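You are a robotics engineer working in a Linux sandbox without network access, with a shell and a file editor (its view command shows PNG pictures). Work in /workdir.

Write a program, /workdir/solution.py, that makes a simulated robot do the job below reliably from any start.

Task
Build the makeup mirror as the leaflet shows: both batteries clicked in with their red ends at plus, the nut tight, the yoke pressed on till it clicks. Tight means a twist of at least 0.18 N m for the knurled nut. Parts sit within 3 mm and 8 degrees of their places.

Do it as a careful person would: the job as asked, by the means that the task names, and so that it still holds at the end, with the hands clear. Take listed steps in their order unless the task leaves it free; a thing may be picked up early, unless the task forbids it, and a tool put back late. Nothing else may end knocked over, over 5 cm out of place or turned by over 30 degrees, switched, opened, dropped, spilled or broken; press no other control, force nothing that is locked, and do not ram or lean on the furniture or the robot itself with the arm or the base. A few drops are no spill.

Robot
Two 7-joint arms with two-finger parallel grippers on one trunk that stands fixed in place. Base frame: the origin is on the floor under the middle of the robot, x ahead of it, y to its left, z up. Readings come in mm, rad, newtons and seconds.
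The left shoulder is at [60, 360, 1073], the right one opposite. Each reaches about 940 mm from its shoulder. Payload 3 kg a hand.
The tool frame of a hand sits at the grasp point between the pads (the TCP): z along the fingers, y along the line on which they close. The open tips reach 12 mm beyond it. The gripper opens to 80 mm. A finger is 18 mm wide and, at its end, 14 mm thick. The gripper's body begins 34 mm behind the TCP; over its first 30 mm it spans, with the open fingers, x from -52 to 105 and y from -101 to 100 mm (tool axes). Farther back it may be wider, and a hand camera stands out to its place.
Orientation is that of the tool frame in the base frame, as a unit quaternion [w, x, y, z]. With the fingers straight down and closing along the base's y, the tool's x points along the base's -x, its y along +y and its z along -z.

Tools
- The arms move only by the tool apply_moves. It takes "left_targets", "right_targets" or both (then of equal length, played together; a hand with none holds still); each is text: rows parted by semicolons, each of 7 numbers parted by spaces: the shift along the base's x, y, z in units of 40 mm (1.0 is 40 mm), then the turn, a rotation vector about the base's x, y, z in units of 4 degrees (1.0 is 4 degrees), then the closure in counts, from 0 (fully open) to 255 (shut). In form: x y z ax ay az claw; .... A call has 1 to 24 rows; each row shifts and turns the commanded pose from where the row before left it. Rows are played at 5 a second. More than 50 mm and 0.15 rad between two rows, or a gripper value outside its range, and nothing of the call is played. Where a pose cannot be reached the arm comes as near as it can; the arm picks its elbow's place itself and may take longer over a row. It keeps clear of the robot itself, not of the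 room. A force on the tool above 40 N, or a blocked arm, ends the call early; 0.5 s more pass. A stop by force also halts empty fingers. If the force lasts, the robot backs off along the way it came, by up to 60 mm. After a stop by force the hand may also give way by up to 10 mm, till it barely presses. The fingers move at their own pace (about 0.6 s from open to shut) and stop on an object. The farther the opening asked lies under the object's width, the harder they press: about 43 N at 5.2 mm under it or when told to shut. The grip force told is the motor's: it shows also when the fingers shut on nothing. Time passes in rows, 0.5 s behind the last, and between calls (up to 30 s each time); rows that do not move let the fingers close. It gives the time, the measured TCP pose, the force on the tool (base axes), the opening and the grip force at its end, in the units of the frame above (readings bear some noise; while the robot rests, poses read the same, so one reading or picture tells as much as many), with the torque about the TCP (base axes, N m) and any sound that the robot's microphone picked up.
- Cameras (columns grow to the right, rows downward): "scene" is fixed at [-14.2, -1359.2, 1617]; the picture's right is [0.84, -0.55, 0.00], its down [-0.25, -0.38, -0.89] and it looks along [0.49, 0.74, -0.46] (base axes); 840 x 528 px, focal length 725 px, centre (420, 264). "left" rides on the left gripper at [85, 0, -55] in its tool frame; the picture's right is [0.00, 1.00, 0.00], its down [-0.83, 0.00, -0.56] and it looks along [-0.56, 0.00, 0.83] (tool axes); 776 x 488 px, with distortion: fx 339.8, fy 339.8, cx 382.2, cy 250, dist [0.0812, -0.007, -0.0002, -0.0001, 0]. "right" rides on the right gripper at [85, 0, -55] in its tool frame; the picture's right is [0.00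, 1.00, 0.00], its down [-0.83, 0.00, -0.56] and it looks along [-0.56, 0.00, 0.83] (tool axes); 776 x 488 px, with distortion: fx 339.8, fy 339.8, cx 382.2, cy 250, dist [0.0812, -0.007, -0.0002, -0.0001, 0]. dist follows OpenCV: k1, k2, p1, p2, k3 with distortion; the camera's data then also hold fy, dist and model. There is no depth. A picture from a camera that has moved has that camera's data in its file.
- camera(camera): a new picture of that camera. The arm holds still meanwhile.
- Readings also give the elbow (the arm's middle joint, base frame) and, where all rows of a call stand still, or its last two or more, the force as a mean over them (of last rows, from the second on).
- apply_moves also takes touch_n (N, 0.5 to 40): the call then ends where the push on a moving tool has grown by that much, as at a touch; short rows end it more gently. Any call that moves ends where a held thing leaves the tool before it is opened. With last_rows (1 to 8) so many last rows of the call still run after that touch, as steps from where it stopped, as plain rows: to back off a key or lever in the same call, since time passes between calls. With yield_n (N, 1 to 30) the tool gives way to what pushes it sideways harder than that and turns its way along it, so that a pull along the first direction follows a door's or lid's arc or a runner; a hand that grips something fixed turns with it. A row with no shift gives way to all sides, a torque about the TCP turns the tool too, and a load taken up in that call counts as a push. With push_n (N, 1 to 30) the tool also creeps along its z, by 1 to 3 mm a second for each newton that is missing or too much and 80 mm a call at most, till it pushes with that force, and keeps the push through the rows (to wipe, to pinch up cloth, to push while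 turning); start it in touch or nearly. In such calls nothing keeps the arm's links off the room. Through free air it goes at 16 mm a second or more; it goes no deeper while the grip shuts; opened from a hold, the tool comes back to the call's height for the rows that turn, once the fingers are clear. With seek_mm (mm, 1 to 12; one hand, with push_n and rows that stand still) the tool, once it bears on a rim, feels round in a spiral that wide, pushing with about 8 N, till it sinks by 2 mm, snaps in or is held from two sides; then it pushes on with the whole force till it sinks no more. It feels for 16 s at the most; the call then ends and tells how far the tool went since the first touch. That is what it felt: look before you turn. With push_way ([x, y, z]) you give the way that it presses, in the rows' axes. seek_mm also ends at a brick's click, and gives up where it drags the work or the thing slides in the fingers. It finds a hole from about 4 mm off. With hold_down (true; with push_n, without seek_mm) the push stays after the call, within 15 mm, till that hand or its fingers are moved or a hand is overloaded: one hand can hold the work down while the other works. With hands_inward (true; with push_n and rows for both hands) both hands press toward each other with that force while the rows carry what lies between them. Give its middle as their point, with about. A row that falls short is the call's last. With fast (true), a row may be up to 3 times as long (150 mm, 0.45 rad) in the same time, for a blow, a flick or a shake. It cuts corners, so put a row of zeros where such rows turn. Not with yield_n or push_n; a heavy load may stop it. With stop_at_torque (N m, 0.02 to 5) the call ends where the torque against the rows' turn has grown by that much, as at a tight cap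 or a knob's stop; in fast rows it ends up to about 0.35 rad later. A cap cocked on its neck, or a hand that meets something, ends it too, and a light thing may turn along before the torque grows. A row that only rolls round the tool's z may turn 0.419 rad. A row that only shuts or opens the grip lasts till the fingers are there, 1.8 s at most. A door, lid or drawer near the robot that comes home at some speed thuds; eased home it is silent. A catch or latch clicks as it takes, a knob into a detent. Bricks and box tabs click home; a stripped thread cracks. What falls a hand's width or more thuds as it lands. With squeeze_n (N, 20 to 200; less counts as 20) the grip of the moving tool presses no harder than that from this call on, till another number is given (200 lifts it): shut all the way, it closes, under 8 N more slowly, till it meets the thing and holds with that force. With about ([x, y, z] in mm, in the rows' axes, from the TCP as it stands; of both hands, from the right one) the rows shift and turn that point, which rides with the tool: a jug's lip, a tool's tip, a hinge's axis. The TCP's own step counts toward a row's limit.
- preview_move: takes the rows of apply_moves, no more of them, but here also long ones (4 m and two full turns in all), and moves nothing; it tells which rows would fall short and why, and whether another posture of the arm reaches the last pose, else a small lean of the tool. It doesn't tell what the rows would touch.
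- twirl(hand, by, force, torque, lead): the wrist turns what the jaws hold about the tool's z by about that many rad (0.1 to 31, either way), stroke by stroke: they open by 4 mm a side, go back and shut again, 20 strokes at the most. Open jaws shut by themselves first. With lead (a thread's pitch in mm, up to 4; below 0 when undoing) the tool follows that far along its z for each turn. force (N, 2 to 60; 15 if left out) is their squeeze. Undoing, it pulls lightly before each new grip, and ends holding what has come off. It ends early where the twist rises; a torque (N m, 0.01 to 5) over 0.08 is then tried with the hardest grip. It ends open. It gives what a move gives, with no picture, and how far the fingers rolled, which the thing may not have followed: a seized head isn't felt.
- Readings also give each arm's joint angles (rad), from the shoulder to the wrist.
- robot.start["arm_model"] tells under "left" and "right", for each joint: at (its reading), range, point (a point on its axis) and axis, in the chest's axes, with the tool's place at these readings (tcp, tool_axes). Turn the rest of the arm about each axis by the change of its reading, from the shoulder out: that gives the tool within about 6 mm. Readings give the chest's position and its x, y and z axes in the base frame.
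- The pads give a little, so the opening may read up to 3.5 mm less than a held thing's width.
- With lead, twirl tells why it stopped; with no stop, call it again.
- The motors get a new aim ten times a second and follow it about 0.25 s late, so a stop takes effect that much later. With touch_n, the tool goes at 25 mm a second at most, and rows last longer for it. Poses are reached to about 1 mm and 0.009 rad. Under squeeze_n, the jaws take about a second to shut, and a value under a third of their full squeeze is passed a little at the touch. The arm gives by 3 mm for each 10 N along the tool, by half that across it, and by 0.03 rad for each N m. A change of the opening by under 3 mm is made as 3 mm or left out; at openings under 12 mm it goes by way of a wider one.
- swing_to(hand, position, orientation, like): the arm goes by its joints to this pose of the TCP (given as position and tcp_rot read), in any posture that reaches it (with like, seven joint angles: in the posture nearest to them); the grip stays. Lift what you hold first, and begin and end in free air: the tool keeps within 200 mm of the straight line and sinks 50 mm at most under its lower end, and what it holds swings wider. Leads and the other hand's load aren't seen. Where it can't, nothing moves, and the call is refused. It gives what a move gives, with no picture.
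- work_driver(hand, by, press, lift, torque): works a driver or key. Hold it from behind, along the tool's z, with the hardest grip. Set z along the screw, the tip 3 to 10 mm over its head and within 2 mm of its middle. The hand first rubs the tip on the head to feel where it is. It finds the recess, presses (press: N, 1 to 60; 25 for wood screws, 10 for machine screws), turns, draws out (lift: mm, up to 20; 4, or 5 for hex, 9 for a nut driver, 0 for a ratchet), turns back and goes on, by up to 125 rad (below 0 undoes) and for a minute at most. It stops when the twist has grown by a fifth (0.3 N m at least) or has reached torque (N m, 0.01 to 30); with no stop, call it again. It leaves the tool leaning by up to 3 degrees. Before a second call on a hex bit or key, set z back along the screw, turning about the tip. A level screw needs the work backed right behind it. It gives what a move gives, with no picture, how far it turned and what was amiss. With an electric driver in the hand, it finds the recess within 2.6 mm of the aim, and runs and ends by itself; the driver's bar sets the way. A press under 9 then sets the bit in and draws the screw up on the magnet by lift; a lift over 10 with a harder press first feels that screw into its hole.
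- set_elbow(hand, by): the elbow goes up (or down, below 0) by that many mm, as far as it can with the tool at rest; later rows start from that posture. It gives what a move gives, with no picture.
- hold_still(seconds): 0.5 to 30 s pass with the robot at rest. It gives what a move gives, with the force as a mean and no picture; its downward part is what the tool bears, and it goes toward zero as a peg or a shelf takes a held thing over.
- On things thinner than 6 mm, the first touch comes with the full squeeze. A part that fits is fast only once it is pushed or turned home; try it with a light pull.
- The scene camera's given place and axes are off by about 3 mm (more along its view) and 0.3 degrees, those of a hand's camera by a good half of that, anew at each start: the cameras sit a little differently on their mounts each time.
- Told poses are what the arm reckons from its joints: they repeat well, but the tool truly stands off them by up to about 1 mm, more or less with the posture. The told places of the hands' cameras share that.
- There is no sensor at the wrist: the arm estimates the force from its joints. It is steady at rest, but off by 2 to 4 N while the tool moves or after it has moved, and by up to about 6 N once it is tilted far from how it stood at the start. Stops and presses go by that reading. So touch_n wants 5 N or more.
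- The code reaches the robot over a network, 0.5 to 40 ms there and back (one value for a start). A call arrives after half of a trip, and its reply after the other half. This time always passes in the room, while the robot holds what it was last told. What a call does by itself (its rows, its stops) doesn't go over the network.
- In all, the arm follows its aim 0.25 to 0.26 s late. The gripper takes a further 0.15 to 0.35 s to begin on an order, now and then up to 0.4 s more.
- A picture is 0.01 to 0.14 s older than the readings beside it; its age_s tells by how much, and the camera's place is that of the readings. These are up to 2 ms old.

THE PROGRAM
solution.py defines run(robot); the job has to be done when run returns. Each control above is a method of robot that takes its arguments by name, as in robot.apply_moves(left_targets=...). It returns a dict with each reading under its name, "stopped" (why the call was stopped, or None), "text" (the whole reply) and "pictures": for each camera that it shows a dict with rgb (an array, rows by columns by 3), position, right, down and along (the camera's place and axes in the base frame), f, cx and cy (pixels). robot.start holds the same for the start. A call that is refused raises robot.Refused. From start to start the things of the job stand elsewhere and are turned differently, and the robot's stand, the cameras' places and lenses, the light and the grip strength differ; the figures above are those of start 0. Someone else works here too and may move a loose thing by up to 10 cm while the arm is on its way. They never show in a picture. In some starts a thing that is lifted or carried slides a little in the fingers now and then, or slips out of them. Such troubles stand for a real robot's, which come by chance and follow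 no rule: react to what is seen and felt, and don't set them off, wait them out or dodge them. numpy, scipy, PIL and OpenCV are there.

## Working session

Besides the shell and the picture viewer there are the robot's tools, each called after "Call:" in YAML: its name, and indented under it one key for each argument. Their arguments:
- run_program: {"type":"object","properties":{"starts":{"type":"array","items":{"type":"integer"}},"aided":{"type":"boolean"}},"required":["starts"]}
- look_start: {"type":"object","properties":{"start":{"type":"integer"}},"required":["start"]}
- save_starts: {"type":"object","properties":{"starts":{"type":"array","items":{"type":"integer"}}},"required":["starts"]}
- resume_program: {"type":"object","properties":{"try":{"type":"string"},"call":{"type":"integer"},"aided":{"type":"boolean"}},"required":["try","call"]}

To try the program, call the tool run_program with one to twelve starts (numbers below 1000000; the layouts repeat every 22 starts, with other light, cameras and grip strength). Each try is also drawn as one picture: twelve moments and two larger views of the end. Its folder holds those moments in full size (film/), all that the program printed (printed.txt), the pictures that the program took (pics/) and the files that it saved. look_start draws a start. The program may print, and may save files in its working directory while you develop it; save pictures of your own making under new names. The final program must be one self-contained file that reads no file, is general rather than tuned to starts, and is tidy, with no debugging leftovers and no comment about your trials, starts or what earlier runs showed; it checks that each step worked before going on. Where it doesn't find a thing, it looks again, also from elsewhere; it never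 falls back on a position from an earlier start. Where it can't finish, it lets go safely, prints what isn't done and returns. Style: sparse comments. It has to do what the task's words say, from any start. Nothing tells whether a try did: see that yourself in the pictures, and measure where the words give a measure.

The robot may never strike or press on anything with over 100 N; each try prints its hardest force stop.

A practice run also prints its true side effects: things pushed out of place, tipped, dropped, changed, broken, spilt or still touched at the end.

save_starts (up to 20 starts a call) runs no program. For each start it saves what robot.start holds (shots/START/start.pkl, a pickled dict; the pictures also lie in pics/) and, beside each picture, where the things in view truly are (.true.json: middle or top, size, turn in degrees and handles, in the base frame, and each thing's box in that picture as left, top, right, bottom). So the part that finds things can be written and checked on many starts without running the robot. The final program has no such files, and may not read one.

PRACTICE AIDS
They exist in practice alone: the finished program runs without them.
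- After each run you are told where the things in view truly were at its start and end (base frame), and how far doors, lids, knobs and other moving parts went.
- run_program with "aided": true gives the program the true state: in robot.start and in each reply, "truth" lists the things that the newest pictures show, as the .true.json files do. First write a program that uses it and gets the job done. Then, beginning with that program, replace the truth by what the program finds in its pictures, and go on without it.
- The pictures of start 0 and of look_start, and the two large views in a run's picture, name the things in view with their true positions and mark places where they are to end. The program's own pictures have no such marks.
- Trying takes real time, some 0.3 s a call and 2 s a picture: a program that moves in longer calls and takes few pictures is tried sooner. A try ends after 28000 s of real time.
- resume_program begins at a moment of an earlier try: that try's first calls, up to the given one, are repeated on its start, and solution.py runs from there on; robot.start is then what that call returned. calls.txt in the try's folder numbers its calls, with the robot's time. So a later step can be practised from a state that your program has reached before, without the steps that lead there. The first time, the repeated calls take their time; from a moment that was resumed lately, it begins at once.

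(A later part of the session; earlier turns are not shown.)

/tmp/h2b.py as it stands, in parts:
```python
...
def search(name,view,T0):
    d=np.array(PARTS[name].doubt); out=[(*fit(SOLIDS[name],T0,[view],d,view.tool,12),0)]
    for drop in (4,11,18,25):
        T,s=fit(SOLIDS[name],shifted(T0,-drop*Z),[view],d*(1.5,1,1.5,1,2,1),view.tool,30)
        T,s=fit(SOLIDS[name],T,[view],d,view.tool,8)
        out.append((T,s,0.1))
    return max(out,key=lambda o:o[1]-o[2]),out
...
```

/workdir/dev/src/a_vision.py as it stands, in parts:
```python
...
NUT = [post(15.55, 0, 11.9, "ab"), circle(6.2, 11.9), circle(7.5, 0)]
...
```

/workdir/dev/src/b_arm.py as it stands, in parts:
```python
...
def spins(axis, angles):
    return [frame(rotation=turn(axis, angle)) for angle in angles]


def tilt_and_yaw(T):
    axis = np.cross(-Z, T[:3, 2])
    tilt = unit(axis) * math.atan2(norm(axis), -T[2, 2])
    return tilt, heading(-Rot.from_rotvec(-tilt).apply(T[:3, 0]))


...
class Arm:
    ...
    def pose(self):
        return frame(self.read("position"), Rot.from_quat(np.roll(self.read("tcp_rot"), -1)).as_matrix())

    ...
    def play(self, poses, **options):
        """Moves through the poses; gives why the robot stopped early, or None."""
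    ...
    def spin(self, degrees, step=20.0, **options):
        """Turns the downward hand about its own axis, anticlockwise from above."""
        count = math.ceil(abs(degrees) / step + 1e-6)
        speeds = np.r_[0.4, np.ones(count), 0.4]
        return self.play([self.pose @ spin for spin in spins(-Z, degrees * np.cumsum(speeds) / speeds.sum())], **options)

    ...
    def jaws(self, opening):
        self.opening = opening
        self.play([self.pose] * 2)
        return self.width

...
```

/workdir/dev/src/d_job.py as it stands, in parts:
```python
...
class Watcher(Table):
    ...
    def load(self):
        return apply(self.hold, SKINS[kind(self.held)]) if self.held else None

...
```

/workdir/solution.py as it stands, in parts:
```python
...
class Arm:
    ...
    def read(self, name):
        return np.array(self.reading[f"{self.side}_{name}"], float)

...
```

```bash
cd /workdir; python3 - <<'EOF'
import glob,cv2,numpy as np
def blobs(im):
    b,g,r=[c.astype(float) for c in cv2.split(cv2.GaussianBlur(im,(0,0),1))]
    n,l,s,c=cv2.connectedComponentsWithStats(((b>1.35*r+10)&(b>1.15*g)).astype(np.uint8)); return s[1:,4],c[1:]
tiles=[]
for d in ('057_start1003','058_start1014','058_start1016','058_start1018','059_start1020'):
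    ps=sorted(glob.glob(f'runs/{d}/pics/*_right.png')); ims=[cv2.imread(p) for p in ps]
    close=[i for i,im in enumerate(ims) if (blobs(im)[0]>4500).any() and (blobs(im)[0]>900).sum()>=2]
    i=close[-1]+1; print(ps[i])
    t=ims[i][10:350,210:560].copy(); cv2.putText(t,d[-4:],(5,22),0,0.7,(0,255,255),2); tiles.append(t)
tiles.append(np.zeros_like(tiles[0]))
cv2.imwrite('/tmp/after2.png',np.vstack([np.hstack(tiles[:3]),np.hstack(tiles[3:])]))
EOF
cat dev/lg; ls runs/054_start*/ | head -12; for d in runs/054_start*; do grep -h -i "torque" $d/log*.txt 2>/dev/null | tail -1 | cut -c1-260; done
```

```text
runs/057_start1003/pics/125_right.png
runs/058_start1014/pics/095_right.png
runs/058_start1016/pics/093_right.png
runs/058_start1018/pics/123_right.png
runs/059_start1020/pics/092_right.png
#!/bin/bash
# lg RUN [from-pattern] : compact log
d=$(ls -d /workdir/runs/$1*|head -1)
sed -n "/${2:-.}/,\$p" $d/log.txt | sed -E "s/ \(right hand\)| \(left hand\)//; s/the force on the tool changed by as much as was asked.*/touch/; s/(look .).*(\|[^|]*)$/\1 ..\2/; s/push_way=\[0, 0, -1\]//" | cut -c1-${3:-170}
runs/054_start67/:
calls.txt
dbg.pkl
film
film.png
log.txt
pics
printed.txt
solution.py

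runs/054_start68/:
calls.txt
[283]   mv r t414 59 (673.6 -235.0 832.2) y-165 e (1.2 0.5 -1.8) 85.6 F (0.1 -3.7 -1.5) Tz 0.12 w30.4 stop_at_torque=0.32 push_n=20 push_way=[0, 0, -1] ['stopped in row 4 (right hand): the torque grew by the amount asked; the commanded pose is now the measured
[227]   mv r t338 59 (740.9 -75.1 832.2) y-156 e (1.1 1.0 -2.5) 88.0 F (-1.3 0.8 -1.2) Tz 0.18 w30.3 stop_at_torque=0.32 push_n=20 push_way=[0, 0, -1] ['stopped in row 4 (right hand): the torque grew by the amount asked; the commanded pose is now the measured 
[282]   mv r t412 59 (785.1 -190.7 831.4) y173 e (3.3 0.3 -3.3) 109.0 F (-5.1 -1.7 3.1) Tz -0.05 w30.6 stop_at_torque=0.32 push_n=20 push_way=[0, 0, -1] ['stopped in row 8 (right hand): the torque grew by the amount asked; the commanded pose is now the measure
[326]   mv r t465 59 (698.5 -189.4 832.4) y-168 e (2.0 0.0 -2.0) 91.9 F (-1.3 -1.0 1.5) Tz -0.24 w30.5 stop_at_torque=0.32 push_n=20 push_way=[0, 0, -1] ['stopped in row 5 (right hand): the torque grew by the amount asked; the commanded pose is now the measure
[214]   mv r t337 59 (775.1 -265.9 831.5) y168 e (3.8 0.3 -1.8) 108.1 F (0.6 2.0 0.9) Tz 0.11 w30.4 stop_at_torque=0.32 push_n=20 push_way=[0, 0, -1] ['stopped in row 8 (right hand): the torque grew by the amount asked; the commanded pose is now the measured o
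[220]   mv r t341 59 (706.6 -150.7 831.9) y-170 e (2.7 0.4 -2.4) 97.3 F (-0.8 -1.9 1.7) Tz -0.18 w30.4 stop_at_torque=0.32 push_n=20 push_way=[0, 0, -1] ['stopped in row 6 (right hand): the torque grew by the amount asked; the commanded pose is now the measure
[282]   mv r t423 59 (736.0 -158.0 832.2) y-174 e (2.3 0.5 -1.5) 99.0 F (0.1 -1.4 0.8) Tz 0.10 w30.4 stop_at_torque=0.32 push_n=20 push_way=[0, 0, -1] ['stopped in row 6 (right hand): the torque grew by the amount asked; the commanded pose is now the measured 
[261]   mv r t387 59 (769.0 -129.9 832.2) y-160 e (0.9 0.2 -1.9) 86.2 F (-1.7 1.5 0.1) Tz 0.06 w30.4 stop_at_torque=0.32 push_n=20 push_way=[0, 0, -1] ['stopped in row 4 (right hand): the torque grew by the amount asked; the commanded pose is now the measured 
[236]   mv r t369 59 (667.8 -227.3 833.1) y-162 e (0.2 0.4 -1.5) 83.5 F (-0.4 0.8 1.8) Tz 0.16 w30.2 stop_at_torque=0.32 push_n=20 push_way=[0, 0, -1] ['stopped in row 3 (right hand): the torque grew by the amount asked; the commanded pose is now the measured 
[301]   mv r t450 59 (782.9 -170.0 833.6) y-165 e (2.0 0.9 -0.2) 88.9 F (0.7 0.8 1.1) Tz -0.23 w30.4 stop_at_torque=0.32 push_n=20 push_way=[0, 0, -1] ['stopped in row 3 (right hand): the torque grew by the amount asked; the commanded pose is now the measured 
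```

View /tmp/after2.png

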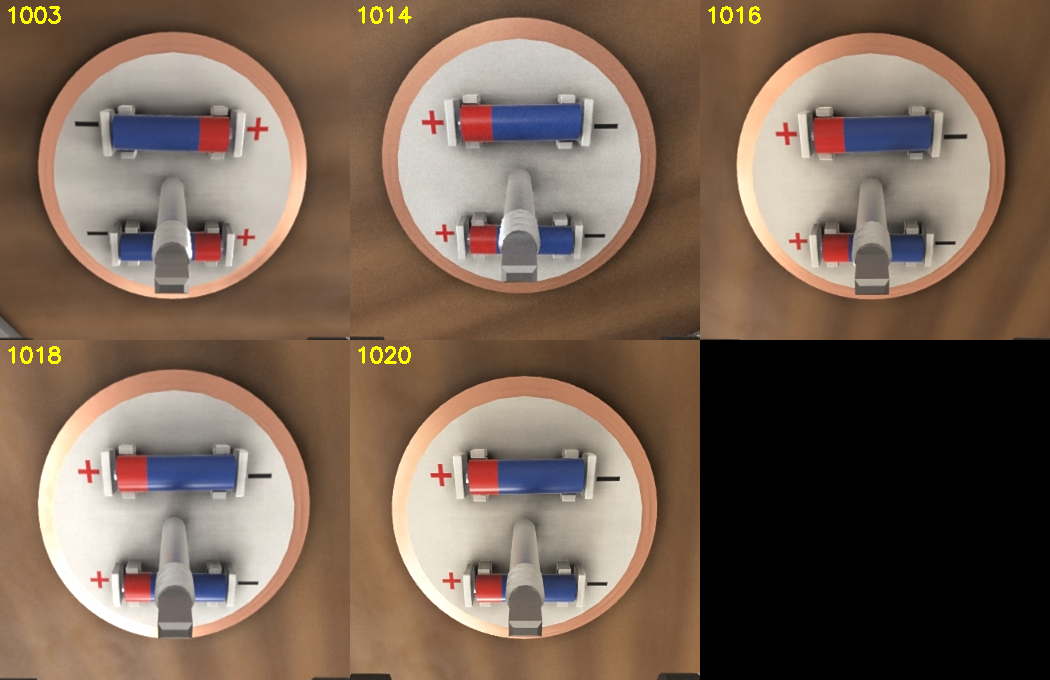

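View /workdir/runs/058_start1018/film.png

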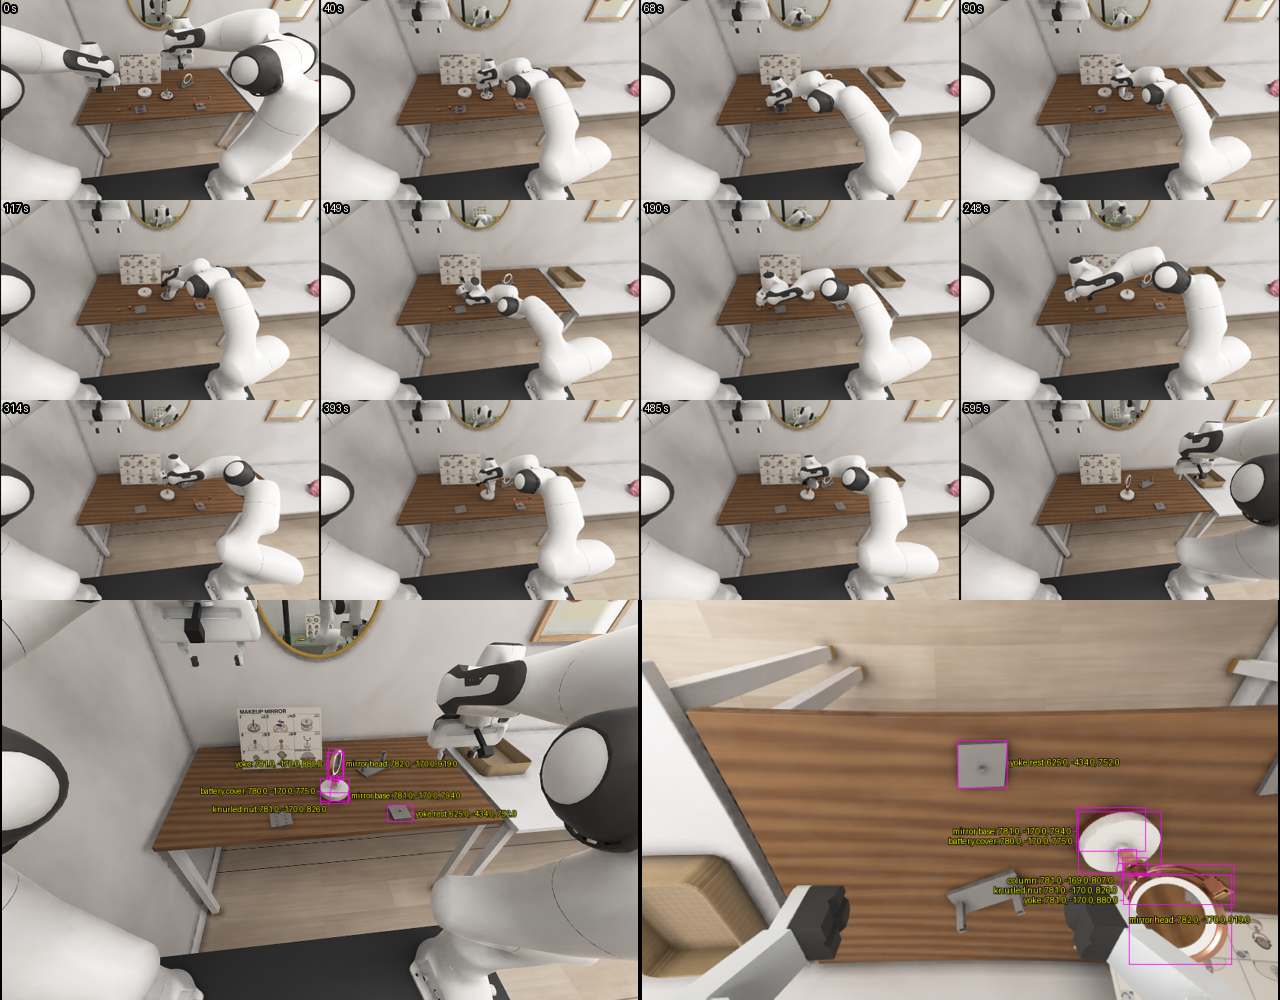

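```bash
cd /workdir; grep -n -A3 "def note_nut" dev/src/z_debug.py | cut -c1-400; for d in runs/054_start*; do echo $d; grep -h -i "^ *\(\[[0-9]*\]\)\? *\(turned\|nut \)" $d/log.txt | tail -5 | cut -c1-110 | tr '\n' '|'; echo; done
```

```text
31:def note_nut(job):
32-    y={t['name']:t['yaw'] for t in job.robot.truth}
33-    if 'knurled nut' in y and 'mirror base' in y: log('nut rel %.0f'%((y['mirror base']-y['knurled nut'])%360),'base',y['mirror base'])
34-DROPS={}; SKEW=[]
runs/054_start67
[272] turned 280 to 80.5|[279] turned 245 to 80.0|[284] turned 6 to 80.0|[287] nut rel 162 base -77.0|[287] nut height 79.7 tight True|
runs/054_start68
[216] turned 86 to 80.0|[223] turned 107 to 80.0|[228] turned 8 to 80.0|[231] nut rel 235 base -115.0|[231] nut height 79.7 tight True|
runs/054_start73
[271] turned 280 to 80.5|[278] turned 262 to 80.0|[283] turned 29 to 80.0|[286] nut rel 210 base -168.0|[286] nut height 80.1 tight True|
runs/054_start78
[316] turned 280 to 80.5|[322] turned 222 to 80.0|[327] turned 12 to 80.0|[330] nut rel 301 base 178.0|[330] nut height 79.9 tight True|
runs/054_start80
[203] turned 280 to 80.5|[210] turned 237 to 80.0|[215] turned 28 to 80.0|[218] nut rel 110 base 174.0|[218] nut height 79.9 tight True|
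runs/054_start86
[206] turned 81 to 80.1|[214] turned 138 to 80.0|[221] turned 17 to 80.0|[224] nut rel 136 base -80.0|[224] nut height 80.1 tight True|
runs/054_start87
[272] turned 280 to 80.5|[278] turned 229 to 80.0|[283] turned 19 to 80.0|[286] nut rel 113 base 44.0|[286] nut height 79.7 tight True|
runs/054_start88
[251] turned 279 to 80.5|[257] turned 216 to 80.0|[262] turned 6 to 80.0|[265] nut rel 359 base 5.0|[265] nut height 79.8 tight True|
runs/054_start93
[225] turned 279 to 80.5|[232] turned 244 to 80.0|[237] turned 3 to 80.0|[240] nut rel 19 base 173.0|[240] nut height 79.8 tight True|
runs/054_start94
[291] turned 280 to 80.5|[297] turned 220 to 80.0|[302] turned 9 to 80.0|[305] nut rel 70 base 159.0|[305] nut height 79.9 tight True|
```

```bash
cd /workdir; python3 - <<'EOF'
import glob,re
for d in sorted(glob.glob('runs/054_start*')):
    t=open(d+'/log.txt').read()
    rel=[float(x) for x in re.findall(r'nut rel (\d+)',t)]; hand=sum(float(x) for x in re.findall(r'\] turned (-?\d+)',t))
    true=rel[-1]-rel[0]; true+=360*round((hand-true)/360)
    print(d[-7:], 'hand',hand,'nut on rod',true)
EOF
cmp solution.py runs/059_start1024/solution.py && echo same; grep -c "left the tool" runs/05[789]_start*/printed.txt | grep -v ":0"; grep -l "not where it was" runs/05[789]_start*/printed.txt
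```

```text
start67 hand 2211.0 nut on rod 2173.0
start68 hand 2179.0 nut on rod 2171.0
start73 hand 2251.0 nut on rod 2173.0
start78 hand 2194.0 nut on rod 2175.0
start80 hand 2225.0 nut on rod 2177.0
start86 hand 2196.0 nut on rod 2171.0
start87 hand 2208.0 nut on rod 2172.0
start88 hand 2181.0 nut on rod 2172.0
start93 hand 2206.0 nut on rod 2176.0
start94 hand 2189.0 nut on rod 2172.0
same
runs/057_start1003/printed.txt:1
runs/057_start1004/printed.txt:1
runs/057_start1005/printed.txt:2
runs/057_start1010/printed.txt:2
runs/058_start1014/printed.txt:1
runs/058_start1018/printed.txt:1
runs/059_start1019/printed.txt:1
runs/057_start1006/printed.txt
runs/057_start1010/printed.txt
runs/058_start1018/printed.txt
runs/059_start1020/printed.txt
```

```bash
cd /workdir; sed -n '/^\[21[0-9]\]/,/^\[232\]/p' runs/054_start68/log.txt | cut -c1-210; sed -n '224,232p' runs/054_start68/calls.txt; cut -c1-250 dev/src/z_debug.py | sed -n 1,30p; cat dev/rs dev/mk; python3 - <<'EOF'
import pickle,glob
s=pickle.load(open(sorted(glob.glob('/workdir/shots/*/start.pkl'))[0],'rb')); print(list(s))
print(open(sorted(glob.glob('/workdir/shots/*/pics/*scene.true.json'))[0]).read()[:500])
EOF
```

```text
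[210]   mv r t308 59 (741.2 -75.8 833.0) y-166 e (1.3 0.4 -2.3) 98.1 F (0.1 -1.9 0.1) Tz 0.10 w30.3 stop_at_torque=0.32 push_n=20 push_way=[0, 0, -1] ['stopped in row 5 (right hand): the torque grew by the amou
[211]   mv r t310 2 (741.4 -75.6 832.5) y-166 e (0.2 0.2 -0.5) 0.0 F (0.2 -1.7 -0.6) Tz 0.02 w43.3  
[211] turned 18 to 80.4
[212]   mv r t311 3 (741.7 -75.8 832.6) y-148 e (0.3 -0.2 0.1) 0.2 F (-1.0 -0.9 -0.7) Tz 0.00 w43.3  
[213]   mv r t311 1 (739.4 -76.2 834.8) y-148 e (-0.2 -0.1 0.4) 0.4 F (-0.1 -1.2 -1.4) Tz -0.01 w43.3  
[214]   mv r t313 2 (739.4 -76.3 835.1) y-148 e (0.0 -0.1 0.3) 0.4 F (-0.3 -1.2 1.1) Tz -0.08 w31.1  
[215]   mv r t319 59 (740.3 -75.8 832.4) y125 e (0.9 0.5 -2.7) 166.3 F (-2.3 0.2 2.9) Tz 0.18 w30.7 stop_at_torque=0.32 push_n=20 push_way=[0, 0, -1] ['stopped in row 19 (right hand): the torque grew by the amo
[216]   mv r t321 2 (740.6 -76.1 831.5) y125 e (0.3 -0.3 -0.9) 0.0 F (-1.3 0.7 -0.6) Tz 0.05 w43.7  
[216] turned 86 to 80.0
[217]   mv r t323 7 (741.6 -76.3 832.6) y-148 e (1.0 -0.2 1.1) 0.3 F (-0.5 -0.5 -1.5) Tz 0.14 w43.7  
[218]   mv r t323 1 (739.3 -75.4 833.3) y-148 e (-0.3 0.7 -0.7) 0.2 F (-0.5 -0.3 -1.4) Tz 0.04 w43.7  
[219]   mv r t324 1 (738.7 -76.5 833.5) y-149 e (-0.9 -0.4 -0.5) 0.7 F (-0.3 0.5 -1.8) Tz 0.03 w43.7  
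[220]   mv r t325 1 (740.0 -76.2 834.9) y-148 e (0.4 -0.1 0.9) 0.6 F (-0.8 0.5 -1.6) Tz 0.15 w43.7  
[221]   mv r t326 2 (740.0 -76.0 834.8) y-148 e (0.0 0.2 -0.1) 0.1 F (-0.2 1.3 -1.5) Tz 0.14 w31.1  
[222]   mv r t331 59 (740.3 -76.4 832.0) y105 e (0.3 -0.4 -2.8) 173.4 F (-1.3 -0.6 2.7) Tz -0.16 w31.1 stop_at_torque=0.32 push_n=20 push_way=[0, 0, -1] ['stopped in row 24 (right hand): the torque grew by the 
[223]   mv r t332 2 (740.6 -76.1 831.2) y105 e (0.3 0.3 -0.8) 0.0 F (-0.5 -0.1 -1.0) Tz 0.20 w44.0  
[223] turned 107 to 80.0
[224]   mv r t335 8 (740.8 -76.6 831.3) y-148 e (0.2 -0.5 0.1) 0.5 F (-0.2 -0.4 0.1) Tz 0.04 w44.0  
[225]   mv r t335 1 (739.9 -76.3 833.6) y-148 e (0.3 -0.2 -0.4) 0.2 F (-0.7 0.1 -0.1) Tz -0.01 w44.0  
[226]   mv r t337 2 (739.8 -76.1 834.7) y-148 e (-0.1 0.2 1.1) 0.1 F (-0.4 0.1 0.0) Tz -0.01 w30.7  
[227]   mv r t338 59 (740.9 -75.1 832.2) y-156 e (1.1 1.0 -2.5) 88.0 F (-1.3 0.8 -1.2) Tz 0.18 w30.3 stop_at_torque=0.32 push_n=20 push_way=[0, 0, -1] ['stopped in row 4 (right hand): the torque grew by the amo
[228]   mv r t340 2 (741.0 -75.3 833.3) y-156 e (0.1 -0.2 1.1) 0.0 F (-1.1 1.3 -1.6) Tz 0.06 w43.3  
[228] turned 8 to 80.0
[229]   mv r t341 5 (741.2 -75.8 877.4) y-156 e (0.2 -0.5 -0.9) 0.0 F (-1.6 0.7 -1.1) Tz -0.14 w43.3  
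[230]   mv r t342 2 (741.5 -75.4 877.9) y-156 e (0.3 0.4 0.5) 0.0 F (-1.3 0.6 -0.3) Tz -0.14 w79.9  
[231] look r base (740 -76 794) y-115 t0|cover (740 -76 775) y53 t0|column (741 -76 807) y-54 t0|battery (765 -87 767) y-116 t21|battery (716 -65 767) y-115 t6|nut (740 -76 826) y10 t0
[231] nut rel 235 base -115.0
[231] measure 0.77 base (740.0 -75.7 739.8) -113.5 err (0.4 0.5 0.3) yaw 1.5
[231] nut height 79.7 tight True
[231] ===== tightening the nut
[232] way False False 0 32 [905. 905. 905. 905. 905. 905. 905. 905. 905. 905. 905. 905. 905.]
224 334.6 s apply_moves
225 335.4 s apply_moves
226 337.2 s apply_moves
227 338.4 s apply_moves
228 339.6 s apply_moves
229 341.1 s apply_moves
230 342.4 s apply_moves
231 342.4 s camera
232 342.5 s preview_move


import pickle, traceback, time as _time
def extra(r): return [l[:120] for l in r['text'].split('\n') if not l.startswith(('left','right','chest','time','head pan','stops so'))]
def f1(v): return '('+' '.join('%.1f'%x for x in np.ravel(v))+')'
def f2(v): return '('+' '.join('%.2f'%x for x in np.ravel(v))+')'
CALLS=[0]; JOINTS=[]; FITS=[]; VIEWS=[]; STATES={}
def log(*a):
    with open('log.txt','a') as f: print('[%d]'%CALLS[0],*a,file=f)
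def log_move(arm,goal,n,options):
    e=arm.pose[:3,3]-goal[:3,3]
    log('  mv',arm.side[0],'t%.0f'%arm.reading['time_s'],n,f1(arm.pose[:3,3]),'y%.0f'%tilt_and_yaw(arm.pose)[1],'e',f1(e),'%.1f'%gap(arm.pose,goal)[1],'F',f1(arm.read('ft_force')),'Tz %.2f'%arm.read('wrist_torque')[2],'w%.1f'%arm.width,' '.join('%s=%
TN=dict(leaflet='mirror leaflet',base='mirror base',head='mirror head',yoke='yoke',cover='battery cover',battery='battery',nut='knurled nut',column='column')
MID=dict(base=54.5,cover=19.5,column=12.5,nut=6,yoke=45.5,head=0,battery=0,leaflet=0)
def note_pose(tag,key,T,robot):
    if 'rest' in key: return log(tag,key,f1(T[:3,3]),'%.1f'%heading(T[:,0]),[(t['centre'],t['yaw'],t['tilt']) for t in robot.truth if t['name']=='mirror rest'])
    n=key.split()[0]; c=apply(T,MID[n]*Z); t=[t for t in robot.truth if t['name']==TN[n]]; s=''
    if t and n!='leaflet':
        t=min(t,key=lambda t:norm(c-t['centre'])); s='err '+f1(c-t['centre'])+('' if n in ROUND else ' yaw %.1f'%((heading(T[:,0])-t['yaw']+90)%180-90))
    log(tag,key,f1(T[:3,3]),'%.1f'%heading(T[:,0]),s)
def note_view(view,arm):
    view.call=CALLS[0]; VIEWS.append(dict(call=CALLS[0],side=arm.side,pose=view.pose,tool=view.tool,width=arm.width,at=view.picture['position'],truth=arm.robot.truth))
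    log('look',arm.side[0],'|'.join('%s %s y%d t%d'%(t['name'].split()[-1],f1(t['centre']).replace('.0',''),t['yaw'],t['tilt']) for t in arm.robot.truth if 'rest' not in t['name'] and 'leaf' not in t['name'] and norm(np.array(t['centre'])-view.tool[:
def note_fit(name,view,T0,T,share,solids=None):
    FITS.append(dict(name=name,call=getattr(view,'call',0),T0=T0,T=T,share=share))
def dump():
    pickle.dump(dict(joints=JOINTS,fits=FITS,views=VIEWS,states=STATES),open('dbg.pkl','wb'))
def save_state(job,tag):
    STATES[tag]=pickle.loads(pickle.dumps(dict(call=CALLS[0],job={k:(tuple(v) if k=='grip' and v else v) for k,v in job.__dict__.items() if k not in('robot','left','right','views','arm')},active=job.arm.side,views=[(v.picture,v.pose,v.tool) for v in 
    log('=====',tag)
#!/bin/bash
# rs RUN TAG FIRSTSTEP [ROOT] [DROPS] : build a resuming program; prints the call number
cd /workdir; cat > dev/src/x2.py <<EOT

def run(robot):
    robot=Counting(robot); job=resumed(robot,'$1','$2','${4:-$1}'); t=_time.time()
    steps=job.steps(); steps=steps[[s[0] for s in steps].index('$3'):]
    DROPS.update(${5:-dict()})
    try: work(job, steps)
    except Exception: log(traceback.format_exc()); print(traceback.format_exc()[-400:])
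    log('real time %.0f'%(_time.time()-t)); dump()
EOT
dev/mk x2; grep "===== $2" runs/$1/log.txt
#!/bin/bash
cd /workdir; python3 dev/build.py a_vision a2_parts b_arm c_plan d_job ${1:-x1}
['stopped', 'text', 'time_s', 'left_position', 'left_tcp_rot', 'left_ft_force', 'left_wrist_torque', 'left_grip_width', 'left_finger_force', 'left_joint angles', 'left_elbow', 'right_position', 'right_tcp_rot', 'right_ft_force', 'right_wrist_torque', 'right_grip_width', 'right_finger_force', 'right_joint angles', 'right_elbow', 'chest position', 'chest axes', 'pictures', 'arm_model']
{"time_s": 0.0, "things": [{"name": "mirror base", "centre": [769.0, -129.0, 794.0], "size": [130.0, 130.0, 109.0], "yaw": 3.0, "tilt": 0, "foot_top_z": [740.0, 849.0], "box": [388, 272, 444, 328]}, {"name": "battery cover", "centre": [863.0, 87.0, 759.0], "size": [130.0, 130.0, 39.0], "yaw": 119.0, "tilt": 0, "foot_top_z": [740.0, 779.0], "box": [377, 249, 427, 279]}, {"name": "column", "centre": [647.0, -167.0, 752.0], "size": [22.0, 22.0, 25.0], "yaw": -60.0, "tilt": 0, "foot_top_z": [740.0, 
```

```bash
cd /workdir; python3 - <<'EOF'
import glob,re,collections
tot=[]
for d in sorted(glob.glob('runs/0[2-5]*_start*')):
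    try: t=open(d+'/log.txt').read()
    except: continue
    rel=[float(x) for x in re.findall(r'nut rel (\d+)',t)]
    if len(rel)!=2: continue
    seg=t[t.index('nut rel'):t.rindex('nut rel')]
    strokes=[];firm=None
    for l in seg.splitlines():
        if 'stop_at_torque' in l: firm='S' if 'torque grew' in l else 'f'
        m=re.search(r'\] turned (-?\d+)',l)
        if m: strokes.append((int(m[1]),firm or '')); firm=None
    hand=sum(a for a,_ in strokes)
    true=rel[-1]-rel[0]; true+=360*round((hand-true)/360); tot.append(true)
    fs=' '.join('%d%s'%s for s in strokes if s[1])
    if fs.count('S')>2 or true<2170 or true>2182: print(d[5:],hand,true,fs)
print(len(tot),sorted(collections.Counter(tot).items()))
EOF
```

```text
026_start7 2211 2173.0 279f 139S 84S 28S
028_start12 2198 2169.0 279f 71S 137S 31S
028_start13 2204 2175.0 280f 105S 138S 1S
028_start15 2226 2182.0 63S 280f 202S 1S
028_start19 2202 2171.0 280f 33S 196S 11S
028_start9 2187 2167.0 280f 226S 1S
032_start0 2218 2169.0 280f 131S 99S 28S
032_start1 2238 2223.0 279f 107S 164S 8S
032_start13 2197 2164.0 280f 229S 8S
032_start5 2202 2171.0 280f 56S 168S 18S
033_start2 2210 2169.0 280f 242S 8S
033_start22 2217 2171.0 246S 274S 17S
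033_start3 2193 2162.0 280f 221S 11S
034_start0 2190 2172.0 279f 20S 210S 1S
034_start30 2198 2168.0 280f 228S 10S
036_start12 2231 2187.0 280f 271S 0S
036_start3 2188 2166.0 279f 74S 144S 11S
036_start7 2222 2165.0 280f 250S 12S
038_start24 2212 2176.0 89S 280f 65S 78S 20S
038_start42 2188 2167.0 279f 220S 9S
040_start23 2212 2168.0 280f 244S 7S
040_start25 2214 2174.0 67S 167S 280f 18S 1S
040_start34 2187 2171.0 19S 280f 147S 60S 1S
041_start28 2234 2187.0 279f 265S 10S
042_start48 2189 2164.0 279f 227S 3S
042_start49 2193 2168.0 279f 226S 9S
042_start53 2188 2164.0 280f 219S 9S
042_start59 2197 2169.0 280f 219S 18S
042_start60 2202 2187.0 280f 241S 1S
042_start61 2219 2164.0 280f 245S 13S
042_start63 2192 2169.0 280f 221S 10S
044_start69 2199 2168.0 280f 236S 2S
044_start74 2216 2166.0 16S 129S 280f 100S 11S
044_start77 2196 2165.0 132S 280f 93S 11S
044_start84 2227 2169.0 280f 254S 12S
054_start68 2179 2171.0 280f 18S 86S 107S 8S
054_start86 2196 2171.0 280f 81S 138S 17S
055_start100 2194 2169.0 254S 250S 10S
055_start101 2183 2173.0 268S 235S 0S
055_start95 2198 2163.0 280f 227S 11S
055_start97 2170 2169.0 279f 210S 1S
055_start98 2169 2167.0 75S 73S 280f 60S 1S
056_start103 2188 2166.0 280f 217S 10S
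056_start110 2189 2167.0 280f 222S 7S
056_start111 2189 2169.0 280f 220S 9S
94 [(2162.0, 1), (2163.0, 1), (2164.0, 4), (2165.0, 2), (2166.0, 3), (2167.0, 4), (2168.0, 4), (2169.0, 9), (2170.0, 7), (2171.0, 18), (2172.0, 7), (2173.0, 8), (2174.0, 6), (2175.0, 4), (2176.0, 8), (2177.0, 2), (2181.0, 1), (2182.0, 1), (2187.0, 3), (2223.0, 1)]
```

```bash
cd /workdir; grep -n "turned\|nut rel" runs/055_start95/log.txt | tail -6; cat > dev/src/x3.py <<'EOF'

def run(robot):
    arm=Arm(robot,'right'); arm.opening=44
    def rel():
        t={t['name']:t for t in robot.camera(camera='right')['truth']}
        if 'knurled nut' not in t or 'mirror base' not in t: t={t['name']:t for t in robot.camera(camera='scene')['truth']}
        if 'knurled nut' not in t or 'mirror base' not in t: return list(t)
        return (t['mirror base']['yaw']-t['knurled nut']['yaw'])%360, t['mirror base']['yaw']
    def tz(n=8):
        v=[robot.hold_still(seconds=0.5)['right_wrist_torque'][2] for _ in range(n)]
        return '%.2f+-%.2f'%(np.mean(v),np.std(v))
    print('open',rel(),tz()); print(robot.hold_still(seconds=2)['text'])
    arm.jaws(0); print('shut',rel(),tz())
    P=dict(push_n=20,push_way=[0,0,-1],hold_down=True)
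    def step(d):
        arm.play([arm.pose@s for s in spins(-Z,(d/2,d,d))],**P)
        print('%.1f'%tilt_and_yaw(arm.pose)[1],rel(),tz(),arm.reading['stopped'] or '')
    for _ in range(6): step(-2)
    for _ in range(5): step(10)
    for _ in range(10): step(-2.5)
    for _ in range(18): step(-2)
EOF
dev/mk x3
```

```text
266:[192] turned 280 to 83.2
272:[197] turned 280 to 81.8
278:[204] turned 280 to 80.5
284:[210] turned 227 to 80.0
291:[216] turned 11 to 80.0
295:[219] nut rel 122 base -155.0
2099 lines
```

Call:
resume_program:
  try: "runs/055_start95"
  call: 216
  aided: true

```text
start 95: the program crashed; ended at 334 s after 0 calls; force stops 0; side effects: none; picture: runs/060_start95/film.png
truly, at the start (base frame, mm): mirror base middle [783.0, -191.0, 794.0], turned -130.0 degrees; battery cover middle [680.0, 264.0, 759.0], turned 67.0 degrees; column middle [785.0, 50.0, 752.0], turned 140.0 degrees; mirror head middle [837.0, -406.0, 813.0], turned -69.0 degrees; battery middle [663.0, 19.0, 755.0], turned -53.0 degrees; battery middle [698.0, 45.0, 755.0], turned 127.0 degrees; knurled nut middle [548.0, 128.0, 746.0], turned 151.0 degrees; yoke middle [582.0, -273.0, 797.0], turned -78.0 degrees; yoke rest middle [582.0, -273.0, 752.0], turned -78.0 degrees; battery rest middle [680.0, 32.0, 746.0], turned -53.0 degrees
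truly, at the end (base frame, mm): mirror base middle [782.0, -190.0, 794.0], turned -155.0 degrees; battery cover middle [783.0, -189.0, 775.0], turned -42.0 degrees; column middle [782.0, -190.0, 807.0], turned 46.0 degrees; mirror head middle [837.0, -406.0, 813.0], turned -69.0 degrees; battery middle [794.0, -215.0, 767.0], turned -156.0 degrees; battery middle [771.0, -166.0, 767.0], turned -154.0 degrees; knurled nut middle [782.0, -190.0, 826.0], turned 83.0 degrees; yoke middle [582.0, -273.0, 797.0], turned -78.0 degrees; yoke rest middle [582.0, -273.0, 752.0], turned -78.0 degrees; mirror rest middle [837.0, -406.0, 779.0], turned -69.0 degrees; battery rest middle [681.0, 32.0, 746.0], turned -53.0 degrees; mirror leaflet middle [967.0, 179.0, 873.0], turned -100.0 degrees
Traceback (most recent call last):
  File "solution.py", line 2024, in run
    arm=Arm(robot,'right'); arm.opening=44
  File "solution.py", line 668, in __init__
    self.mount = inv(self.pose) @ camera_pose(robot.start["pictures"][side])
                                              ~~~~~~~~~~~~~~~~~~~~~~~^^^^^^
KeyError: 'right'
```

```bash
cd /workdir; sed -i "s/^    arm=Arm(robot,'right'); arm.opening=44/    robot.start['pictures']=robot.camera(camera='right')['pictures']; arm=Arm(robot,'right'); arm.opening=44/" dev/src/x3.py; dev/mk x3; sed -n 35,57p dev/src/z_debug.py | cut -c1-220
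```

```text
2099 lines
def drop_test(job,poses):
    n=job.held and kind(job.held)
    if DROPS.get(n) and len(poses)>6:
        k=max(1,round(DROPS[n].pop(0)*len(poses))); arm=job.arm; arm.play(poses[:k]); arm.jaws(min(80,arm.width+12)); arm.jaws(0); log('DROPPED',n,f1(arm.pose[:3,3])); raise Trouble('dropped on purpose')
    return poses
class Counting:
    def __init__(s,r): s._r=r; s.start=r.start; s.Refused=r.Refused; s.truth=r.start.get('truth',[])
    def __getattr__(s,n):
        f=getattr(s._r,n)
        def g(**k):
            CALLS[0]+=1; r=f(**k)
            if 'right_joint angles' in r: JOINTS.append({k:v for k,v in r.items() if k.split('_',1)[-1] in ('position','tcp_rot','joint angles','elbow')}|dict(call=CALLS[0]))
            if r.get('truth'): s.truth=r['truth']
            return r
        return g
def resumed(robot,run,tag,root=None):
    st=pickle.load(open('/workdir/runs/%s/dbg.pkl'%run,'rb'))['states'][tag]
    job=Job.__new__(Job); job.robot=robot; job.mishaps=[]; job.aim=None; job.__dict__.update(st['job']); CALLS[0]=st['call']; job.grip=job.grip and Grip(*job.grip)
    for side in('left','right'):
        a=Arm.__new__(Arm); a.robot=robot; a.side=side; a.clicked=False; a.__dict__.update(st['arms'][side]); setattr(job,side,a)
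    job.arm=getattr(job,st['active']); job.views=[View(*v) for v in pickle.load(open('/workdir/runs/%s/dbg.pkl'%(root or run),'rb'))['states']['looking over the table']['views']]
    r=robot.hold_still(seconds=0.5); job.left.reading=job.right.reading=r
    return job
```

Call:
resume_program:
  try: "runs/055_start95"
  call: 216
  aided: true

```text
start 95: the program ran to its end; ended at 717 s after 411 calls; force stops 0; side effects: lm nut is still touched; picture: runs/061_start95/film.png
truly, at the start (base frame, mm): mirror base middle [783.0, -191.0, 794.0], turned -130.0 degrees; battery cover middle [680.0, 264.0, 759.0], turned 67.0 degrees; column middle [785.0, 50.0, 752.0], turned 140.0 degrees; mirror head middle [837.0, -406.0, 813.0], turned -69.0 degrees; battery middle [663.0, 19.0, 755.0], turned -53.0 degrees; battery middle [698.0, 45.0, 755.0], turned 127.0 degrees; knurled nut middle [548.0, 128.0, 746.0], turned 151.0 degrees; yoke middle [582.0, -273.0, 797.0], turned -78.0 degrees; yoke rest middle [582.0, -273.0, 752.0], turned -78.0 degrees; battery rest middle [680.0, 32.0, 746.0], turned -53.0 degrees
truly, at the end (base frame, mm): mirror base middle [784.0, -190.0, 794.0], turned -156.0 degrees; battery cover middle [784.0, -189.0, 775.0], turned -43.0 degrees; column middle [784.0, -189.0, 807.0], turned 39.0 degrees; mirror head middle [837.0, -406.0, 813.0], turned -69.0 degrees; knurled nut middle [784.0, -190.0, 826.0], turned 70.0 degrees; yoke middle [582.0, -273.0, 797.0], turned -78.0 degrees; mirror rest middle [837.0, -406.0, 779.0], turned -69.0 degrees; yoke rest middle [582.0, -273.0, 752.0], turned -78.0 degrees; battery rest middle [681.0, 32.0, 746.0], turned -53.0 degrees; mirror leaflet middle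 [967.0, 179.0, 873.0], turned -100.0 degrees
open (122.0, -155.0) 0.06+-0.00
time_s: 344.4
left_position: [530.1, 149.8, 1380.1]
left_tcp_rot: [-0.001, 0.0, 1.0, 0.0]
left_ft_force: [0.5, -0.7, 1.8]
left_mean force: [0.55, -0.66, 1.77]
left_wrist_torque: [0.1, -0.18, 0.07]
left_grip_width: 80.1
left_finger_force: 0.1
left_joint angles: [0.328, 0.024, 0.094, 1.223, -0.002, 1.897, 0.422]
left_elbow: [141.9, 323.9, 1387.0]
right_position: [783.0, -189.4, 832.1]
right_tcp_rot: [0.0, 0.995, 0.099, 0.004]
right_ft_force: [0.8, 2.4, 1.0]
right_mean force: [0.72, 2.53, 1.03]
right_wrist_torque: [-0.35, 0.1, 0.05]
right_grip_width: 43.5
right_finger_force: 0.1
right_joint angles: [-0.14, 0.981, 0.527, 1.311, -0.527, 0.979, -2.855]
right_elbow: [364.8, -361.0, 1190.0]
chest position: [0.1, -0.2, 1073.0]
chest axes: [[1.0, 0.0, 0.0], [0.0, 1.0, 0.0], [0.0, 0.0, 1.0]]
head pan, tilt: [-0.101, 0.791]
shut (122.0, -155.0) 0.04+-0.01
-170.6 (122.0, -155.0) 0.01+-0.02 
-172.1 (123.0, -155.0) 0.14+-0.02 
-173.9 (124.0, -155.0) 0.13+-0.03 
-176.1 (126.0, -155.0) 0.15+-0.03 
-177.8 (127.0, -155.0) 0.15+-0.06 
-179.5 (129.0, -155.0) 0.14+-0.04 
-170.7 (120.0, -155.0) -0.09+-0.01 
-160.7 (111.0, -155.0) -0.00+-0.01 
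-150.6 (100.0, -155.0) -0.07+-0.00 
-140.6 (90.0, -155.0) -0.16+-0.02 
-130.7 (80.0, -155.0) -0.01+-0.00 
-132.8 (82.0, -155.0) 0.02+-0.00 
-135.4 (85.0, -155.0) -0.06+-0.01 
-138.2 (87.0, -155.0) 0.00+-0.01 
-140.4 (90.0, -155.0) -0.03+-0.01 
-142.7 (92.0, -155.0) 0.01+-0.01 
-145.3 (96.0, -155.0) -0.06+-0.01 
-147.8 (98.0, -155.0) -0.06+-0.01 
-150.3 (101.0, -155.0) -0.08+-0.02 
-152.7 (103.0, -155.0) 0.03+-0.01 
-155.3 (106.0, -155.0) 0.01+-0.01 
-157.3 (108.0, -155.0) 0.08+-0.01 
-159.1 (110.0, -155.0) 0.01+-0.03 
-161.4 (112.0, -155.0) 0.04+-0.02 
-163.3 (114.0, -155.0) 0.01+-0.02 
-165.6 (116.0, -155.0) 0.03+-0.01 
-167.3 (118.0, -155.0) 0.06+-0.03 
-169.3 (119.0, -155.0) 0.08+-0.01 
-171.2 (121.0, -155.0) 0.09+-0.02 
-173.1 (123.0, -155.0) 0.04+-0.02 
-175.0 (125.0, -155.0) 0.06+-0.02 
-177.0 (127.0, -155.0) 0.11+-0.02 
-179.0 (128.0, -155.0) 0.08+-0.06 
179.1 (130.0, -155.0) 0.10+-0.06 
177.3 (131.0, -155.0) 0.14+-0.06 
175.4 (132.0, -156.0) 0.15+-0.08 
173.3 (132.0, -156.0) 0.18+-0.06 
171.1 (133.0, -156.0) 0.18+-0.04 
169.4 (134.0, -156.0) 0.18+-0.09
```

```bash
cd /workdir; cat > dev/src/x3.py <<'EOF'

def run(robot):
    robot.start['pictures']=robot.camera(camera='right')['pictures']; arm=Arm(robot,'right'); arm.opening=44
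    def rel():
        t={t['name']:t for t in robot.camera(camera='right')['truth']}
        return '%d %d'%((t['mirror base']['yaw']-t['knurled nut']['yaw'])%360, t['mirror base']['yaw'])
    P=dict(push_n=20,push_way=[0,0,-1],hold_down=True)
    def step(d,n=0):
        arm.play([arm.pose@s for s in spins(-Z,(d/2,d))],**P)
        v=[arm.read('wrist_torque')[2]]+[robot.hold_still(seconds=0.5)['right_wrist_torque'][2] for _ in range(n)]
        print('%.0f'%tilt_and_yaw(arm.pose)[1],rel(),' '.join('%.2f'%x for x in v),'Fz %.0f'%arm.read('ft_force')[2],arm.reading['stopped'] or '',*re.findall('^heard.*',arm.reading['text'],re.M),end=' | ')
    arm.spin(110); arm.jaws(0)
    for _ in range(3): step(12)
    print()
    for i in range(40): step(-3, 4*(i%5==4))
    arm.jaws(44); print(rel())
EOF
dev/mk x3
```

```text
2094 lines
```

Call:
resume_program:
  try: "runs/055_start95"
  call: 216
  aided: true

```text
start 95: the program ran to its end; ended at 413 s after 123 calls; force stops 0; side effects: none; picture: runs/062_start95/film.png
truly, at the start (base frame, mm): mirror base middle [783.0, -191.0, 794.0], turned -130.0 degrees; battery cover middle [680.0, 264.0, 759.0], turned 67.0 degrees; column middle [785.0, 50.0, 752.0], turned 140.0 degrees; mirror head middle [837.0, -406.0, 813.0], turned -69.0 degrees; battery middle [663.0, 19.0, 755.0], turned -53.0 degrees; battery middle [698.0, 45.0, 755.0], turned 127.0 degrees; knurled nut middle [548.0, 128.0, 746.0], turned 151.0 degrees; yoke middle [582.0, -273.0, 797.0], turned -78.0 degrees; yoke rest middle [582.0, -273.0, 752.0], turned -78.0 degrees; battery rest middle [680.0, 32.0, 746.0], turned -53.0 degrees
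truly, at the end (base frame, mm): mirror base middle [778.0, -190.0, 794.0], turned -157.0 degrees; battery cover middle [779.0, -189.0, 775.0], turned -45.0 degrees; column middle [778.0, -189.0, 807.0], turned 39.0 degrees; mirror head middle [837.0, -406.0, 813.0], turned -69.0 degrees; knurled nut middle [778.0, -190.0, 826.0], turned 62.0 degrees; yoke middle [582.0, -273.0, 797.0], turned -78.0 degrees; yoke rest middle [582.0, -273.0, 752.0], turned -78.0 degrees; mirror rest middle [837.0, -406.0, 779.0], turned -69.0 degrees; battery rest middle [681.0, 32.0, 746.0], turned -53.0 degrees; mirror leaflet middle [967.0, 179.0, 873.0], turned -100.0 degrees
-110 123 -154 0.03 Fz 2  | -110 123 -154 -0.04 Fz 4  | -110 123 -154 -0.10 Fz 6  | 
-112 124 -154 0.17 Fz 18  | -115 126 -154 0.17 Fz 20  | -118 128 -154 0.28 Fz 20  | -121 130 -154 0.39 Fz 19  | -124 132 -155 0.47 0.33 0.19 0.23 0.13 Fz 20  | -127 132 -155 0.39 Fz 17  | -130 132 -155 0.39 Fz 18  | -133 132 -155 0.30 Fz 17  | -136 132 -155 0.17 Fz 17  | -138 133 -155 0.42 0.36 0.26 0.16 0.23 Fz 19  | -142 133 -155 0.42 Fz 23  | -145 133 -155 0.33 Fz 19  | -148 133 -155 0.37 Fz 20  | -151 133 -155 0.26 Fz 20  | -154 134 -155 0.44 0.40 0.37 0.32 0.25 Fz 21  | -156 135 -155 0.67 Fz 21  | -159 136 -155 0.53 Fz 18  | -163 137 -155 0.53 Fz 20  | -165 137 -155 0.43 Fz 19  | -169 137 -155 0.45 0.35 0.28 0.25 0.21 Fz 18  | -171 138 -155 0.44 Fz 19  | -174 138 -155 0.39 Fz 22  | -178 138 -155 0.22 Fz 19  | 179 138 -155 0.22 Fz 19  | 176 138 -155 0.27 0.22 0.21 0.17 0.16 Fz 18  | 173 138 -155 0.45 Fz 19  | 171 138 -155 0.65 Fz 20  | 168 139 -155 0.66 Fz 20  | 165 139 -155 0.68 Fz 20  | 162 139 -156 0.53 0.38 0.31 0.22 0.20 Fz 20  | 159 139 -156 0.49 Fz 21  | 156 139 -156 0.45 Fz 21  | 152 139 -156 0.31 Fz 20  | 149 140 -156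 0.20 Fz 19  | 146 140 -156 0.35 0.24 0.29 0.18 0.12 Fz 19  | 143 140 -156 0.19 Fz 21  | 140 140 -156 0.42 Fz 21  | 138 140 -156 0.57 Fz 21  | 135 141 -156 0.58 Fz 20  | 131 141 -157 0.65 0.64 0.48 0.09 0.17 Fz 21  | 141 -157
```

```bash
cd /workdir
python3 - <<'EOF'
import glob,re,numpy as np
R=[]
for d in sorted(glob.glob('runs/05[4-6]_start*')+glob.glob('runs/04[024]_start*')):
    try: t=open(d+'/log.txt').read()
    except: continue
    if t.count('nut rel')<2: continue
    seg=t[t.index('nut rel'):t.rindex('nut rel')]
    free=[];rest=[]
    for l in seg.splitlines():
        m=re.search(r'mv r t\d+ (\d+) .* Tz (\S+) w(\S+)',l)
        if not m or 'stop_at' in l: continue
        (free if int(m[1])>10 and float(m[3])<33 else rest).append(float(m[2]))
    R.append((np.mean(free),np.std(free),np.mean(rest),np.std(rest)))
R=np.array(R); print(len(R)); 
for n,c in zip(('free mean','free sd','open mean','open sd'),R.T): print(n,np.percentile(c,[0,10,50,90,100]).round(2))
EOF
```

```text
48
free mean [-0.14 -0.09  0.01  0.11  0.19]
free sd [0.01 0.04 0.06 0.1  0.13]
open mean [-0.12 -0.09 -0.    0.09  0.18]
open sd [0.04 0.05 0.07 0.1  0.12]
```

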